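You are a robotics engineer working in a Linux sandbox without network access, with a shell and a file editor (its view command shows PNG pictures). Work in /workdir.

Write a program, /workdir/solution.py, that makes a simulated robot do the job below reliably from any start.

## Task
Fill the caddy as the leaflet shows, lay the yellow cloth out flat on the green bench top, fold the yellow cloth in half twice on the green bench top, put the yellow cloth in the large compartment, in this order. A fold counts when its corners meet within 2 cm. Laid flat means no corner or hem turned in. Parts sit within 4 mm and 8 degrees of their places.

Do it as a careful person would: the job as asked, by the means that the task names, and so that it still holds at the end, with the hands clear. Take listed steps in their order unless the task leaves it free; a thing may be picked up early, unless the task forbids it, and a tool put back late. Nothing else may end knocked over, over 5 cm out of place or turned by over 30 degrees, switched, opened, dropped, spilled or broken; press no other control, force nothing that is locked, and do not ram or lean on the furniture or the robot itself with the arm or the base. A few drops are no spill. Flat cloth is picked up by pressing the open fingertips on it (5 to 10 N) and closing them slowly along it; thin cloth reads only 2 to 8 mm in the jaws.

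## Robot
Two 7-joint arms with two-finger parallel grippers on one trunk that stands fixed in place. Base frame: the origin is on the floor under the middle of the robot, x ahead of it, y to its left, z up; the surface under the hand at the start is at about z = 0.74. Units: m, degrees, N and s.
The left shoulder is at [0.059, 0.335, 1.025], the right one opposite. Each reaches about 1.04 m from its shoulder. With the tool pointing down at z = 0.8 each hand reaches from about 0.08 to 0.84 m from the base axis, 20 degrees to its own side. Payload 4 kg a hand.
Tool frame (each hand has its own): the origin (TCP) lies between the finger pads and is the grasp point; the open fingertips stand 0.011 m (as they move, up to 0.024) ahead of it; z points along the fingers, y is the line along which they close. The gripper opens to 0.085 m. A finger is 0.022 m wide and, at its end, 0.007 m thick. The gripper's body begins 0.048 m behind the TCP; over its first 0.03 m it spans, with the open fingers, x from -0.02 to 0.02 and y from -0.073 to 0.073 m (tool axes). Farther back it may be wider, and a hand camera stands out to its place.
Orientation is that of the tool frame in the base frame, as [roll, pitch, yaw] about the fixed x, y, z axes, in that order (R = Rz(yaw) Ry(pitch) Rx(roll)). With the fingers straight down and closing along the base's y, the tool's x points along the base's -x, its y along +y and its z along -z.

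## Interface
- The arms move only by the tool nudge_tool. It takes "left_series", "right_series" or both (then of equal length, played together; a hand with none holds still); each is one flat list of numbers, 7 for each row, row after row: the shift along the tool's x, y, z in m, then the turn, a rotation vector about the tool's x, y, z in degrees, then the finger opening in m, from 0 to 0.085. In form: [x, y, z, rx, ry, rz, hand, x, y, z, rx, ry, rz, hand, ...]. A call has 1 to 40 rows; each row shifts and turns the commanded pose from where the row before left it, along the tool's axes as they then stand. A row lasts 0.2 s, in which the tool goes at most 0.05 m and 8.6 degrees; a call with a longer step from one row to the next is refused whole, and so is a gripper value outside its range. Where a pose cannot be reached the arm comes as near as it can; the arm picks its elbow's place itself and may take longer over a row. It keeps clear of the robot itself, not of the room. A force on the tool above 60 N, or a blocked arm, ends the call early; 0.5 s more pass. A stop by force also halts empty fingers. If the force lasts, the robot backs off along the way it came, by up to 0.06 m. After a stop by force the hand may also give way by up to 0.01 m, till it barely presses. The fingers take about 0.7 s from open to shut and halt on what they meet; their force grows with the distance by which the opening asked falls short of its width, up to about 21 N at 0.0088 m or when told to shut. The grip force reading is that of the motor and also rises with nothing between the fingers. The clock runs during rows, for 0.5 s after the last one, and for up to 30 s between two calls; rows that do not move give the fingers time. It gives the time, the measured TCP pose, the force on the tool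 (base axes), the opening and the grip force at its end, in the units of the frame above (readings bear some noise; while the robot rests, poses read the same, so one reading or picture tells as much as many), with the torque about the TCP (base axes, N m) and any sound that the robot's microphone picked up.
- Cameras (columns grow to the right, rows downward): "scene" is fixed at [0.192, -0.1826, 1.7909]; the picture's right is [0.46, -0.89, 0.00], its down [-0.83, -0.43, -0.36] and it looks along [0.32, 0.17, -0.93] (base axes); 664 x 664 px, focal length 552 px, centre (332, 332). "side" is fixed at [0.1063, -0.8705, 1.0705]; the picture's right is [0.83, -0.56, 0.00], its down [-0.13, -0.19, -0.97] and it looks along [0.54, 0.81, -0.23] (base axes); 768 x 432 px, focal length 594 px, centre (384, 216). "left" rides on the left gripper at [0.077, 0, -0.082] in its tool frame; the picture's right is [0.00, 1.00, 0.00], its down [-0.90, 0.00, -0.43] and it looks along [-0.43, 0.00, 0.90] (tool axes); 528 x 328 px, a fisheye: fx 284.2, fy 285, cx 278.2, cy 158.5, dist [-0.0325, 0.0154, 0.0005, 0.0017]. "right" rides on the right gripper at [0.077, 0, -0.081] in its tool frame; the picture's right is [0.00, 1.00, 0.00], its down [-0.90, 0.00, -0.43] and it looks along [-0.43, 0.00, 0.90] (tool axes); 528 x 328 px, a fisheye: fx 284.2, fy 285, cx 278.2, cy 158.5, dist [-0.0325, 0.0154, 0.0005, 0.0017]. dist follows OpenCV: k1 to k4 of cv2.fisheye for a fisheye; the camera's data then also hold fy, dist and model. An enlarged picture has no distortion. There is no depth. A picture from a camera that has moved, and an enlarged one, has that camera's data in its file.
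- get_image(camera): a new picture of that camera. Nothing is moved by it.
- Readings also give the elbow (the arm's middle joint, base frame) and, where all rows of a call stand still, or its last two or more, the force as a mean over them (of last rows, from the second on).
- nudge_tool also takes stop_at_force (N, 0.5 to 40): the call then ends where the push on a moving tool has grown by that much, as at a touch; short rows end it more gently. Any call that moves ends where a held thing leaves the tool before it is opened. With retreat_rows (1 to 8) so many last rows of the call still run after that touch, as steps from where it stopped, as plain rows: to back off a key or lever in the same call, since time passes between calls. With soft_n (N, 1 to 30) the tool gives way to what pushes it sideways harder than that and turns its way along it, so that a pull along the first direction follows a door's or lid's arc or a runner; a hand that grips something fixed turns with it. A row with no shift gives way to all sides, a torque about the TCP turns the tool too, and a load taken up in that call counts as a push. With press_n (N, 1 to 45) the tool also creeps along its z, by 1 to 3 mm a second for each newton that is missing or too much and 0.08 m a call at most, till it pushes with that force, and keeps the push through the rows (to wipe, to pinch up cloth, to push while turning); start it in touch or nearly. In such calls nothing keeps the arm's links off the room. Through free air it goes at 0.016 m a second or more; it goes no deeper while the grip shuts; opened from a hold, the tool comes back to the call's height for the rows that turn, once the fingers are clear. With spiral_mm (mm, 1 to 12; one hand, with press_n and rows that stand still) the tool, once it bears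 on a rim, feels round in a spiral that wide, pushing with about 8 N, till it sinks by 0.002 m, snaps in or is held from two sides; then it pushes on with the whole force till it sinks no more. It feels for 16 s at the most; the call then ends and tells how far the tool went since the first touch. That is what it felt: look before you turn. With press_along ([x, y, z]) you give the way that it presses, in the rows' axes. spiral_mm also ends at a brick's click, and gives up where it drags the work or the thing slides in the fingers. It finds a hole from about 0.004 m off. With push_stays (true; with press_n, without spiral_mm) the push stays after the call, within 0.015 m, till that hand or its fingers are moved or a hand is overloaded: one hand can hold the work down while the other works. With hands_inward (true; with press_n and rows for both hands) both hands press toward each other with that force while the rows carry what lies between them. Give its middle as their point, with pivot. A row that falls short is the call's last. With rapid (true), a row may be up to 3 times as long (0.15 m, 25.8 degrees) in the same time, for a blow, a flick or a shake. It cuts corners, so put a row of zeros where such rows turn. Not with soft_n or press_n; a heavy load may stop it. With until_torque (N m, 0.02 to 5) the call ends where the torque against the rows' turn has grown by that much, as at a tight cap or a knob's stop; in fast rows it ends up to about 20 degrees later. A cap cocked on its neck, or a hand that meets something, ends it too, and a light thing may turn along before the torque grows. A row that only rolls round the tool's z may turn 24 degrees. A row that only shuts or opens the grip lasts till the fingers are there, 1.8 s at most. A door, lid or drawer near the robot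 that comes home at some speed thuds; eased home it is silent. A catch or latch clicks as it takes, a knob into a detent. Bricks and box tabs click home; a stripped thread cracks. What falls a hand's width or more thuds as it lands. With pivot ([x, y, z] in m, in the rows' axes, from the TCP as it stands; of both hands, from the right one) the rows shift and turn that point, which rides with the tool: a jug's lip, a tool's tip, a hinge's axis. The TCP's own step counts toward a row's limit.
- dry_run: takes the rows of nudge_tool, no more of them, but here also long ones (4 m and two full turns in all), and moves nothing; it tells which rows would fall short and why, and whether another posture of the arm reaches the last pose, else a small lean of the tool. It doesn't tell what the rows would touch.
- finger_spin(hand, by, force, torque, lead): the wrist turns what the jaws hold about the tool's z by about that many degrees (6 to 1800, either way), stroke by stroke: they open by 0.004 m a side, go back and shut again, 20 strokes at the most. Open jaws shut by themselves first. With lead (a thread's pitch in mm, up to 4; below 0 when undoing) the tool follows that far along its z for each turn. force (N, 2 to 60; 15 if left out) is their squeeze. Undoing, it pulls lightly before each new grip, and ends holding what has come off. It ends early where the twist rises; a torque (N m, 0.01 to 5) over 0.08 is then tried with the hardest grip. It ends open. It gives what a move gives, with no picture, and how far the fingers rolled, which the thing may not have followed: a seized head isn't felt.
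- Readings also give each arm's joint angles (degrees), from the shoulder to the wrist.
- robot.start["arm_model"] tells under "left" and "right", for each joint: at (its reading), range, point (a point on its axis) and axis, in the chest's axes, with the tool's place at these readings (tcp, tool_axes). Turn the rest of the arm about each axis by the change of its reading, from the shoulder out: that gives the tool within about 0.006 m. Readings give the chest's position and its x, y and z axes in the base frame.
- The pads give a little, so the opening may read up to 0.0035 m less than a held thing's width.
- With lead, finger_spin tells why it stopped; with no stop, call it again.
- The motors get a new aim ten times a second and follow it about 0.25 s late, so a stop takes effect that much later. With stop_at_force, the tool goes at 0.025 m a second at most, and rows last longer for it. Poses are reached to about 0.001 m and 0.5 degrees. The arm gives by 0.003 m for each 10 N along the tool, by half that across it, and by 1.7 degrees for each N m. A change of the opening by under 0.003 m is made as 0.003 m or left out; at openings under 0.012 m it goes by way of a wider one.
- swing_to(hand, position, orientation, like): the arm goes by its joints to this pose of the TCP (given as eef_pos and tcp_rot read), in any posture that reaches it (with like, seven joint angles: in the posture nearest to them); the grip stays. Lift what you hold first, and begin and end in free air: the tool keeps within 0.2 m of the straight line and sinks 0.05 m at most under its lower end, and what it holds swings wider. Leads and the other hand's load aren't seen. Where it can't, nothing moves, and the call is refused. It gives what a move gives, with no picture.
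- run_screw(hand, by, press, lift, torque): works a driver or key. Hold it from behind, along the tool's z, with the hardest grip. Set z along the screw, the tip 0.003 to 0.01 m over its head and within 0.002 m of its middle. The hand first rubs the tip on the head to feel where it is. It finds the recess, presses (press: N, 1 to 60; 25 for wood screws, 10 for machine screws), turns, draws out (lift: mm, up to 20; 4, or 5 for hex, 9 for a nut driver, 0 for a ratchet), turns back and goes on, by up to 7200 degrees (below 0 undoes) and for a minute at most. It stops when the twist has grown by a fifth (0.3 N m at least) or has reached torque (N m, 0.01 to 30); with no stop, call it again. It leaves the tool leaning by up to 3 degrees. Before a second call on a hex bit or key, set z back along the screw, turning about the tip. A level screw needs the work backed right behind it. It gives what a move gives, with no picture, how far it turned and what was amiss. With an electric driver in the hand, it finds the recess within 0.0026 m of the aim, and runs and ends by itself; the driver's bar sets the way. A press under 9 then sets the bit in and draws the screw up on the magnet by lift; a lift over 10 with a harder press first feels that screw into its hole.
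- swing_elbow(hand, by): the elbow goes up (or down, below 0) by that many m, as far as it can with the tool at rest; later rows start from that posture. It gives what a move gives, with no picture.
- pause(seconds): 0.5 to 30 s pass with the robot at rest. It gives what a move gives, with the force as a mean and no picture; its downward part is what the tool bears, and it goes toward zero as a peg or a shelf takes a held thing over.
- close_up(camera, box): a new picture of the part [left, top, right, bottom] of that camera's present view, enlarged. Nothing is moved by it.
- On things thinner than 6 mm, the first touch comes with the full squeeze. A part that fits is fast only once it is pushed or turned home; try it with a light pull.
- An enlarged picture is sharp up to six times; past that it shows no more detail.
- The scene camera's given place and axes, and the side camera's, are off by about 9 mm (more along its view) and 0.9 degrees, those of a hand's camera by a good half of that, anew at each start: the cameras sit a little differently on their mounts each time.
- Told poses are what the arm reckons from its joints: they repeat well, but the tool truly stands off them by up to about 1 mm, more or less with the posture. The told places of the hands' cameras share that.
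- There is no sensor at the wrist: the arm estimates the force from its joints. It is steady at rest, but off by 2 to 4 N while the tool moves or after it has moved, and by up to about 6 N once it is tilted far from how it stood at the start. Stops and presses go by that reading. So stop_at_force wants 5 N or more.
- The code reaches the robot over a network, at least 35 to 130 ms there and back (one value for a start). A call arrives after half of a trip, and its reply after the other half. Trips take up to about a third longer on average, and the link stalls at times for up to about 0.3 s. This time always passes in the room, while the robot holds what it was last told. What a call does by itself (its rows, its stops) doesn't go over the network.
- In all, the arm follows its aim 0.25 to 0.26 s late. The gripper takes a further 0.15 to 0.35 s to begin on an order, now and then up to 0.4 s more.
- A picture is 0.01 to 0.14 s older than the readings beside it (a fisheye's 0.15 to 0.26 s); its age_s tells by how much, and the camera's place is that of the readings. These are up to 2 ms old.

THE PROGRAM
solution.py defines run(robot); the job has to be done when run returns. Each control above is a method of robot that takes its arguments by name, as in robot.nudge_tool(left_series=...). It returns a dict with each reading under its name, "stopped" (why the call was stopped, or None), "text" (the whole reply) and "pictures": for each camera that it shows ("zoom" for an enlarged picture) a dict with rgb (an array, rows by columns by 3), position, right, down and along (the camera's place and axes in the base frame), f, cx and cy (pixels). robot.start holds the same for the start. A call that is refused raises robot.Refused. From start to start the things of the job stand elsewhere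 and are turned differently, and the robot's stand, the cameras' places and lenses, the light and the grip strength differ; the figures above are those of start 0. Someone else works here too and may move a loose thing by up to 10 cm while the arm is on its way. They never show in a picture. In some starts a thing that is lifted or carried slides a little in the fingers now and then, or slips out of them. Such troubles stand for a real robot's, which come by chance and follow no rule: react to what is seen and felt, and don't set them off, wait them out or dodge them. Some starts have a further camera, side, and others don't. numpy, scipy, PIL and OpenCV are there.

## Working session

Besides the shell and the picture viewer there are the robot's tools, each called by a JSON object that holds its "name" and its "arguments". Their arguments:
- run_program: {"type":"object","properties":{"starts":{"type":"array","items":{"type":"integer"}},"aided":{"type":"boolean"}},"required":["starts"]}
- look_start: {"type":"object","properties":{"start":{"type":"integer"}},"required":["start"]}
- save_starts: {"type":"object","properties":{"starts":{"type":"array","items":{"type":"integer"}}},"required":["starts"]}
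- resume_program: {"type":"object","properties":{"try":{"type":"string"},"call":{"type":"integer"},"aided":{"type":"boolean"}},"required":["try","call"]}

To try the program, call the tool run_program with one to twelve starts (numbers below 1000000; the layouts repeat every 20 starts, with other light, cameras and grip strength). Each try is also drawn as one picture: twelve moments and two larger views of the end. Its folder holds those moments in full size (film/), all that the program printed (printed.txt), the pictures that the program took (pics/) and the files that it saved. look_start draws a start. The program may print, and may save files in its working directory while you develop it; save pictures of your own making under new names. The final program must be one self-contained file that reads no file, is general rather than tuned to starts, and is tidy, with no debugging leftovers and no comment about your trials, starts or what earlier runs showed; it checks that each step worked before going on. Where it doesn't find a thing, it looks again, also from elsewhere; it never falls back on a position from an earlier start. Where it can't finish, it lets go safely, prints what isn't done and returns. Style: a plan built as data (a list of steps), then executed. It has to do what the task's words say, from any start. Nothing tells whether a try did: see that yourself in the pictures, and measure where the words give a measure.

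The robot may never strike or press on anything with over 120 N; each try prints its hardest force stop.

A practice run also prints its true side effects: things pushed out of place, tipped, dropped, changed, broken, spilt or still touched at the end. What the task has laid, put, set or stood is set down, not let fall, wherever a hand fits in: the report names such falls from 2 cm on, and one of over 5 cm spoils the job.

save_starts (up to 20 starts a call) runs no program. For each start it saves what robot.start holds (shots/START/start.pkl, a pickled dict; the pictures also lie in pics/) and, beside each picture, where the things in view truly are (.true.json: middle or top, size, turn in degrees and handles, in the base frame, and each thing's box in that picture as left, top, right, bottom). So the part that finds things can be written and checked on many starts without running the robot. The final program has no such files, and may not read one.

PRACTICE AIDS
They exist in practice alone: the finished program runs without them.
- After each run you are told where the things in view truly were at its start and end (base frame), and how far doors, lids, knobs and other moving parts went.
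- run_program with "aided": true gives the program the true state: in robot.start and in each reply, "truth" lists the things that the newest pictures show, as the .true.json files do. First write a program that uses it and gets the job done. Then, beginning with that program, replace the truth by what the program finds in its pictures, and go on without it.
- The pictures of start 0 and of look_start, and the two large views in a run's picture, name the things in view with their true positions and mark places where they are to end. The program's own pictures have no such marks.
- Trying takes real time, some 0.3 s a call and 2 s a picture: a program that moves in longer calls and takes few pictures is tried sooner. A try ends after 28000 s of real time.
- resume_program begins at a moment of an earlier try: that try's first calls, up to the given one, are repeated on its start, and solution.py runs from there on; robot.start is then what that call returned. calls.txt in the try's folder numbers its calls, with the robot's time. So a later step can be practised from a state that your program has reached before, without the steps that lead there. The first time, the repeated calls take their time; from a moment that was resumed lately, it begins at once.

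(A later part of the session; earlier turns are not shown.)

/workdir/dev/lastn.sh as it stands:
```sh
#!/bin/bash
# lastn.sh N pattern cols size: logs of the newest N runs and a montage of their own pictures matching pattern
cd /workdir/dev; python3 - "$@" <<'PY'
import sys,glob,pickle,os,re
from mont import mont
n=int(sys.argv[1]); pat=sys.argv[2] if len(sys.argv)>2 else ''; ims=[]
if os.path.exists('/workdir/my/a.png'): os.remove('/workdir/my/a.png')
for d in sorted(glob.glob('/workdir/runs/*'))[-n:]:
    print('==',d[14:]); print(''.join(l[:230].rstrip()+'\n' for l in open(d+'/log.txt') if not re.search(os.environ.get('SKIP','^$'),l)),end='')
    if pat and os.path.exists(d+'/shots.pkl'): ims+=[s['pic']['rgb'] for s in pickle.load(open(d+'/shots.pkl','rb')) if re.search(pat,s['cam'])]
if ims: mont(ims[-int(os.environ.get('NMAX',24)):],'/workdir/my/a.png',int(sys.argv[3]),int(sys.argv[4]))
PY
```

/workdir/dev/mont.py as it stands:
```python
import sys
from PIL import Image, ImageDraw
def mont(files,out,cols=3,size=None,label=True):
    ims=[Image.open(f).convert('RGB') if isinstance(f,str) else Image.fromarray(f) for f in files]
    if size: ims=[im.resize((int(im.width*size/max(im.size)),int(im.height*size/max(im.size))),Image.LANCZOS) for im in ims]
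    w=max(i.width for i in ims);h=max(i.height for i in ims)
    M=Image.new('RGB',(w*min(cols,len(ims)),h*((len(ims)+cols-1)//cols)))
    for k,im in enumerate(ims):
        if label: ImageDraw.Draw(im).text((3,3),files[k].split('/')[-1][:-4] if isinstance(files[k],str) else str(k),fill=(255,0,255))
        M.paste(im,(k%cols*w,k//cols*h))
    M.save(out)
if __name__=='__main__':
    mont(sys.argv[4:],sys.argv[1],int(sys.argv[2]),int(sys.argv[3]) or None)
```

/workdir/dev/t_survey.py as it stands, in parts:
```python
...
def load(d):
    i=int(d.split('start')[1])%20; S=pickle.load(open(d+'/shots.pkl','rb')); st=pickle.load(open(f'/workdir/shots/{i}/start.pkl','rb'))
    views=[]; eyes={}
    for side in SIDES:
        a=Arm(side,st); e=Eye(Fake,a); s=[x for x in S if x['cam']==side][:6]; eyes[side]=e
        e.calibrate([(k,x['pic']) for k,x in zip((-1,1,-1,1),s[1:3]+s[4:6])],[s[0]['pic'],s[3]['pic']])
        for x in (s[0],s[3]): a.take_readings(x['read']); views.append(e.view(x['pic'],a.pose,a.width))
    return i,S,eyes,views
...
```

```bash
cd /workdir/dev && SKIP='SEE 0|start z' ./lastn.sh 3 && python3 - <<'EOF'
import pickle,glob
from mont import mont
ims=[]
for d in sorted(glob.glob('/workdir/runs/*'))[-3:]:
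    S=[s['pic']['rgb'] for s in pickle.load(open(d+'/shots.pkl','rb')) if s['cam']=='left']
    ims+=S[-8:-2]+S[-1:]+[S[-1][:10,:10]]
mont(ims,'/workdir/my/a.png',4,440)
EOF
```

```text
== 138_start46
[491] {}
[511]    slid; tip z 1.9 [-2.1  -2.92  6.34] None err [-0.0002 -0.0004]
[512] slid z [ -8 -10   1  10] d [3, 288, 10, 291, 289, 290] moved [[-403, 13], [-404, 15], [-408, 12], [-408, 12]]
[512]   local [[-18.0, -71.0], [-17.0, -69.0], [271.0, -70.0], [272.0, -67.0]]
[522] under [-1.76 -0.42  0.42]
[525] up [-0.32 -0.37 -0.67]
[525] scooped z [ 1  0  1 11] d [2, 292, 10, 294, 293, 293] moved [[-4, 3], [-4, 3], [0, 0], [0, 0]]
[529] grip 0.0023 [-0.75 -1.63  1.88]
[529] gripped z [-2 -2  1 10] d [4, 292, 10, 294, 293, 293] moved [[0, 6], [0, 0], [0, 0], [0, 0]]
[532] arc 90 w 2.3 z [140 113   1  11] d [67, 224, 10, 196, 202, 219] moved [[145, -5], [103, 44], [-1, 0], [-2, 0]]
[536] arc 160 w 2.3 z [34 42  1 11] d [14, 43, 10, 23, 33, 34] moved [[146, 2], [176, -45], [0, 0], [1, 0]]
[537] down z [15 24  1  7] d [19, 25, 6, 13, 18, 19] moved [[9, 4], [4, 1], [0, 0], [-1, -1]]
[543] released z [12 16  1  6] d [15, 16, 5, 12, 16, 11] moved [[2, -2], [5, -3], [1, 0], [1, -1]]
[543]   local [[280.0, -63.0], [267.0, -69.0], [271.0, -70.0], [271.0, -69.0]]
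[551] SEE 1 cover 0.27 size [156. 154.] lacks [204, 150, 148, 144]  | open 0.27 top 0.76 d 15 16 5 12 16 11
== 139_start46
[491] {'lean': 45, 'over': 0.024, 'depth': 0.02, 'z': 0.012}
[511]    slid; tip z 1.8 [-2.62 -3.11  6.89] None err [ 0.0001 -0.0015]
[512] slid z [-10 -12   1  11] d [3, 286, 10, 288, 287, 287] moved [[-403, 13], [-404, 15], [-410, 11], [-411, 11]]
[512]   local [[-18.0, -71.0], [-17.0, -69.0], [269.0, -71.0], [269.0, -68.0]]
[522] under [-0.94 -0.9   0.27]
[525] up [-0.84 -0.7  -0.78]
[525] scooped z [ 2  1  1 11] d [2, 292, 10, 293, 293, 292] moved [[-6, 5], [-6, 5], [0, 0], [0, 0]]
[529] grip 0.0023 [-0.49 -2.18  0.91]
[529] gripped z [ 7 -3  1 10] d [11, 291, 10, 296, 295, 292] moved [[-5, 2], [-2, 1], [-3, 0], [-2, 0]]
[532] arc 90 w 2.3 z [141 119   1  10] d [46, 224, 10, 209, 214, 220] moved [[132, 1], [104, 33], [-1, 0], [-1, 0]]
[536] arc 160 w 2.3 z [43 44  1 11] d [10, 45, 11, 32, 42, 36] moved [[158, -6], [172, -38], [0, 0], [0, 1]]
[538] down z [16 22  1  6] d [14, 23, 5, 11, 16, 19] moved [[8, 2], [6, 3], [0, 0], [0, -2]]
[542] released z [11 17  1  5] d [13, 17, 4, 9, 12, 13] moved [[4, 0], [5, -2], [2, 0], [1, 0]]
[542]   local [[273.0, -67.0], [262.0, -67.0], [267.0, -71.0], [267.0, -69.0]]
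[551] SEE 1 cover 0.26 size [152. 152.] lacks [205, 152, 148, 145]  | open 0.27 top 0.757 d 13 17 4 9 12 13
== 140_start46
[491] {'lean': 70, 'over': 0.03, 'depth': 0.03, 'z': 0.012, 'end': (0.024, -55)}
[511]    slid; tip z 1.9 [-1.78 -3.2   6.18] None err [ 0.0001 -0.0015]
[512] slid z [-25 -26   1  10] d [3, 273, 10, 277, 275, 275] moved [[-396, 15], [-396, 17], [-416, 12], [-416, 12]]
[512]   local [[-11.0, -69.0], [-9.0, -67.0], [263.0, -70.0], [264.0, -67.0]]
[523] under [-0.24 -0.17  0.29]
[526] up [-0.57 -0.18 -0.43]
[526] scooped z [-10 -13   1  10] d [4, 283, 10, 286, 285, 284] moved [[-10, 16], [-10, 16], [0, 0], [0, 0]]
[530] grip 0.0023 [-0.28 -0.63  1.39]
[530] gripped z [ -8 -11   1  11] d [8, 287, 10, 288, 287, 289] moved [[-2, 0], [-5, -9], [0, 0], [0, 0]]
[533] arc 90 w 2.3 z [136 108   1  11] d [65, 222, 10, 199, 205, 218] moved [[132, -13], [99, 42], [0, 0], [0, 0]]
[537] arc 160 w 2.3 z [27 38  1  8] d [13, 41, 7, 23, 29, 35] moved [[144, 4], [171, -47], [0, 0], [0, -1]]
[538] down z [11 26  1  7] d [24, 30, 6, 11, 16, 26] moved [[11, 4], [1, -1], [0, 0], [0, 0]]
[544] released z [10 15  1  8] d [14, 18, 7, 10, 15, 14] moved [[1, 0], [6, 2], [0, 0], [0, 0]]
[544]   local [[265.0, -58.0], [253.0, -64.0], [263.0, -70.0], [264.0, -68.0]]
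[547] SEE 1 cover 0.26 size [154. 150.] lacks [208, 154, 153, 144]  | open 0.27 top 0.768 d 14 18 7 10 15 14
```

View /workdir/my/a.png

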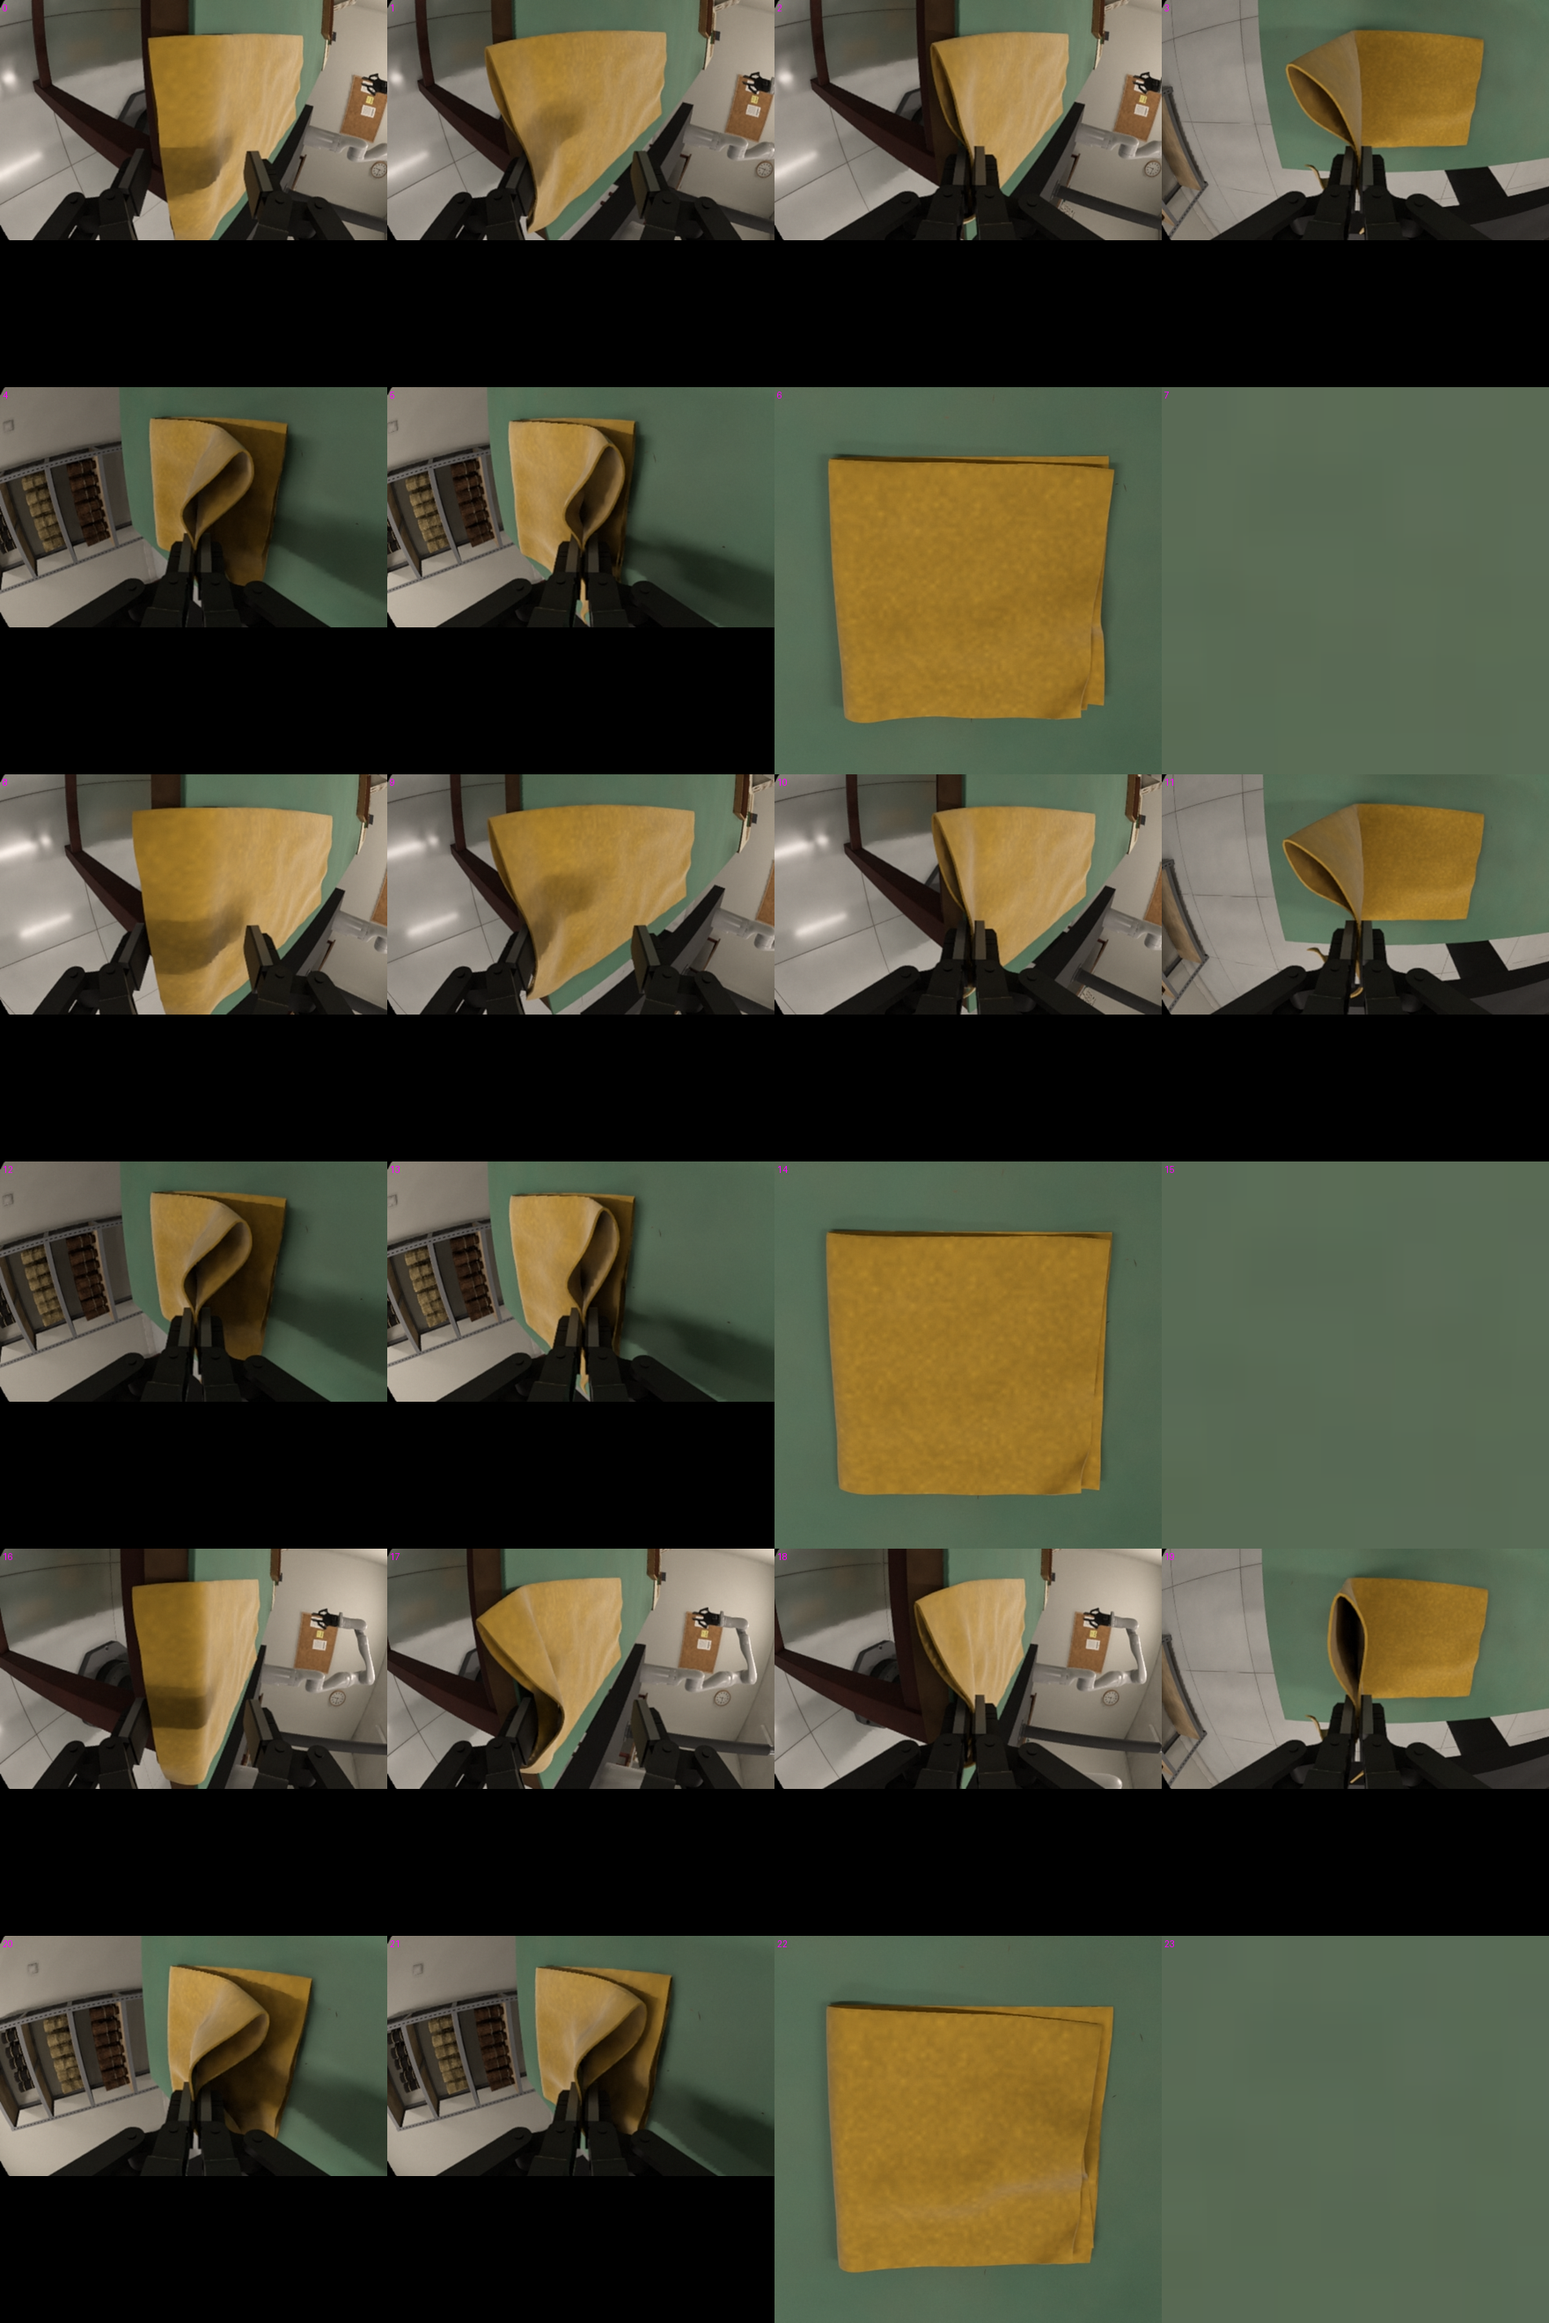

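```bash
cd /workdir/dev; wc -l src/*.py; cat c43.py; cat e43.py; cat build.sh
```

```text
   468 src/10_motion.py
    81 src/20_camera.py
   211 src/30_sight.py
   305 src/40_things.py
   131 src/50_workplace.py
   109 src/55_handling.py
   163 src/58_retrieving.py
   219 src/60_filling.py
   129 src/70_sheet.py
   246 src/75_holds.py
   441 src/80_cloth.py
    72 src/90_plan.py
  2575 total
def corners(robot,tag,before=None,frame=None):
    robot.get_image(camera='scene'); c=np.array(truth('cloth')['own_corners'])
    d=[int(round(1000*length(c[i]-c[j]))) for i,j in ((0,1),(1,2),(2,3),(3,0),(0,2),(1,3))]
    log(tag,'z',np.int32(np.round((c[:,2]-BENCH)*1000)),'d',d,'' if before is None else 'moved %s'%np.int32(np.round(1000*((c-before)[:,:2]@np.array([frame,across(frame)]).T))).tolist())
    return c
def slide(F,arm,start,goal,opening=0.084,press=6):
    place,rig=F.place,F.rig
    nip=Nip(start.xy,toward(start.yaw),span=opening,still=0.0,press=press)
    turn=wrap(goal.yaw-start.yaw); shift=goal.xy-start.xy
    at=lambda h,s: replace(h,nip=replace(nip,point=start.xy+s*shift,inward=toward(start.yaw+s*turn)))
    h=next(h for h,j in F.planner.holds(arm,nip) if arm.wind(j,h.on_bench(0.006,opening),at(h,1).on_bench(0.006,opening),True)[0] is not None)
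    place.park(rig.other(arm)); place.reach(arm,h.on_bench(0.06,opening),opening=opening,speed=0.24)
    rig.go(arm,h.on_bench(0.008,opening),speed=0.1,still=1)
    n=int(max(length(shift)/0.022,abs(turn)/5))+3
    hs=[at(h,s) for s in [0]*6+list(eased(n))+[1,1]]
    st=rig.play({arm:[(k.on_bench(0.008,opening),opening) for k in hs]},press_n=press)
    log('   slid; tip z',round(1000*(arm.pose.pos[2]-fingertip(opening)-BENCH),1),arm.force,st,'err',(arm.pose.pos[:2]-goal.xy).round(4))
    F.shake_off({arm:hs[-1].on_bench(0.06,opening)})
    F.where=goal
def flat_pose(lane,facing,s,z,lean,opening=0.0,jaw=0):
    """fingertip midpoint (jaw=0) or the outer(+1)/inner(-1) fingertip at s along the lane, z up"""
    turn=spin(lane.yaw)@nod(-lean); axes=turn@spin(90*facing)@FINGERS_DOWN
    p=at_height(lane.place([s,0.0]),BENCH+z)+jaw*opening/2*turn[:,0]
    return Pose.from_axes(p-fingertip(opening)*axes[:,2],axes)
def edge_fold(robot,F,over=0.021,out=0.006,depth=0.021,z=0.01,lean=55,end=(0.016,-48),aside=0.0,pics=True):
    place,rig=F.place,F.rig; arm=rig.left
    s=F.sheet or F.see(); c=corners(robot,'start')
    e=place.bench.left_end(); yaw=s.spot.yaw+180*(toward(s.spot.yaw)[1]>0)
    lane=Spot(e.place([0.0,e.local([0.45,0.0])[1]]),e.yaw+180)
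    slide(F,arm,Spot(s.spot.xy,yaw),Spot(lane.place([CLOTH_SIDE/2-over-0.002,0]),lane.yaw))
    c=corners(robot,'slid',c,toward(lane.yaw)); log('  local',(lane.local(c)*1000).round().tolist())
    end=(CLOTH_SIDE-over-depth-0.003,*end)
    P=lambda *a,**k: flat_pose(replace(lane,xy=lane.place([0,aside])),facing,*a,**k)
    for facing in (1,-1):
        j=arm.posture(P(-out,-0.03,lean,0.06,1)); 
        ok=j is not None and arm.wind(j,P(-out,0.003,lean),P(*end),True)[0] is not None
        if ok: break
    o=0.06; g=depth-over
    place.reach(arm,P(-out-0.04,0.04,lean,o,1),opening=o,speed=0.24)
    rig.go(arm,P(-out-0.04,-0.03,lean,o,1),P(-out,-0.03,lean,o,1),speed=0.1,still=2); log('under',arm.force)
    if pics: robot.get_image(camera='left')
    rig.go(arm,P(-out,z,lean,o,1),P(g,z,lean,o,1),speed=0.06,still=2); log('up',arm.force); c=corners(robot,'scooped',c,toward(lane.yaw))
    if pics: robot.get_image(camera='left')
    ops=list(np.linspace(o,0,9)); rig.play({arm:[(P(g,z,lean,now,1),nx) for now,nx in zip([o]*2+ops+[0,0],ops+[0]*4)]})
    log('grip',arm.width,arm.force); c=corners(robot,'gripped',c,toward(lane.yaw))
    if pics: robot.get_image(camera='left')
    hinge=CLOTH_SIDE/2-over; radius=CLOTH_SIDE/2-depth
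    def arc(a): return P(hinge-radius*toward(a)[0],0.004+radius*toward(a)[1],np.clip(90-a,end[2],lean))
    last=5
    for a in (90,160):
        rig.play({arm:[(arc(b),0.0) for b in list(np.linspace(last,a,14)[1:])+[a]]}); last=a
        c=corners(robot,'arc %d w %.1f'%(a,arm.width*1000),c,toward(lane.yaw))
        if pics: robot.get_image(camera='left')
    rig.go(arm,P(*end),speed=0.06,still=2); c=corners(robot,'down',c,toward(lane.yaw))
    if pics: robot.get_image(camera='left')
    rig.play({arm:[(P(*end,now,-1),nx) for now,nx in zip((0,0,0.008,0.016,0.024),(0.008,0.016,0.024,0.024,0.024))]})
    F.shake_off({arm:P(end[0]+0.03,end[1]+0.012,end[2],0.024,-1)},speed=0.08)
    F.shake_off({arm:P(end[0]+0.04,0.1,end[2]/2,0.024,-1)})
    c=corners(robot,'released',c,toward(lane.yaw)); log('  local',(lane.local(c)*1000).round().tolist())
    F.where=Spot(lane.place([hinge+0.073,0]),lane.yaw); F.see()
@exp
def run(robot):
    place=prep(robot,'46'); F=Folder(place); k=variant()
    F.where=Spot(np.array([0.44,0.017]),90.0); F.layers=2; F.closed=np.array([1.0,0])
    log(PLANS[k]); edge_fold(robot,F,**PLANS[k])
PLANS=[dict(),dict(lean=45,over=0.024,depth=0.02,z=0.012),dict(lean=70,over=0.03,depth=0.03,z=0.012,end=(0.024,-55))]
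#!/bin/bash
# usage: build.sh [experiment.py]  -> /workdir/solution.py
cd /workdir/dev
first=1; : > lib.py
for f in src/*.py; do [ $first = 1 ] || printf '\n\n' >> lib.py; first=0; cat $f >> lib.py; done
if [ -n "$1" ]; then cat lib.py dbg.py $@ > ../solution.py; else cp lib.py ../solution.py; fi
python3 -c "import ast;ast.parse(open('/workdir/solution.py').read())"
```

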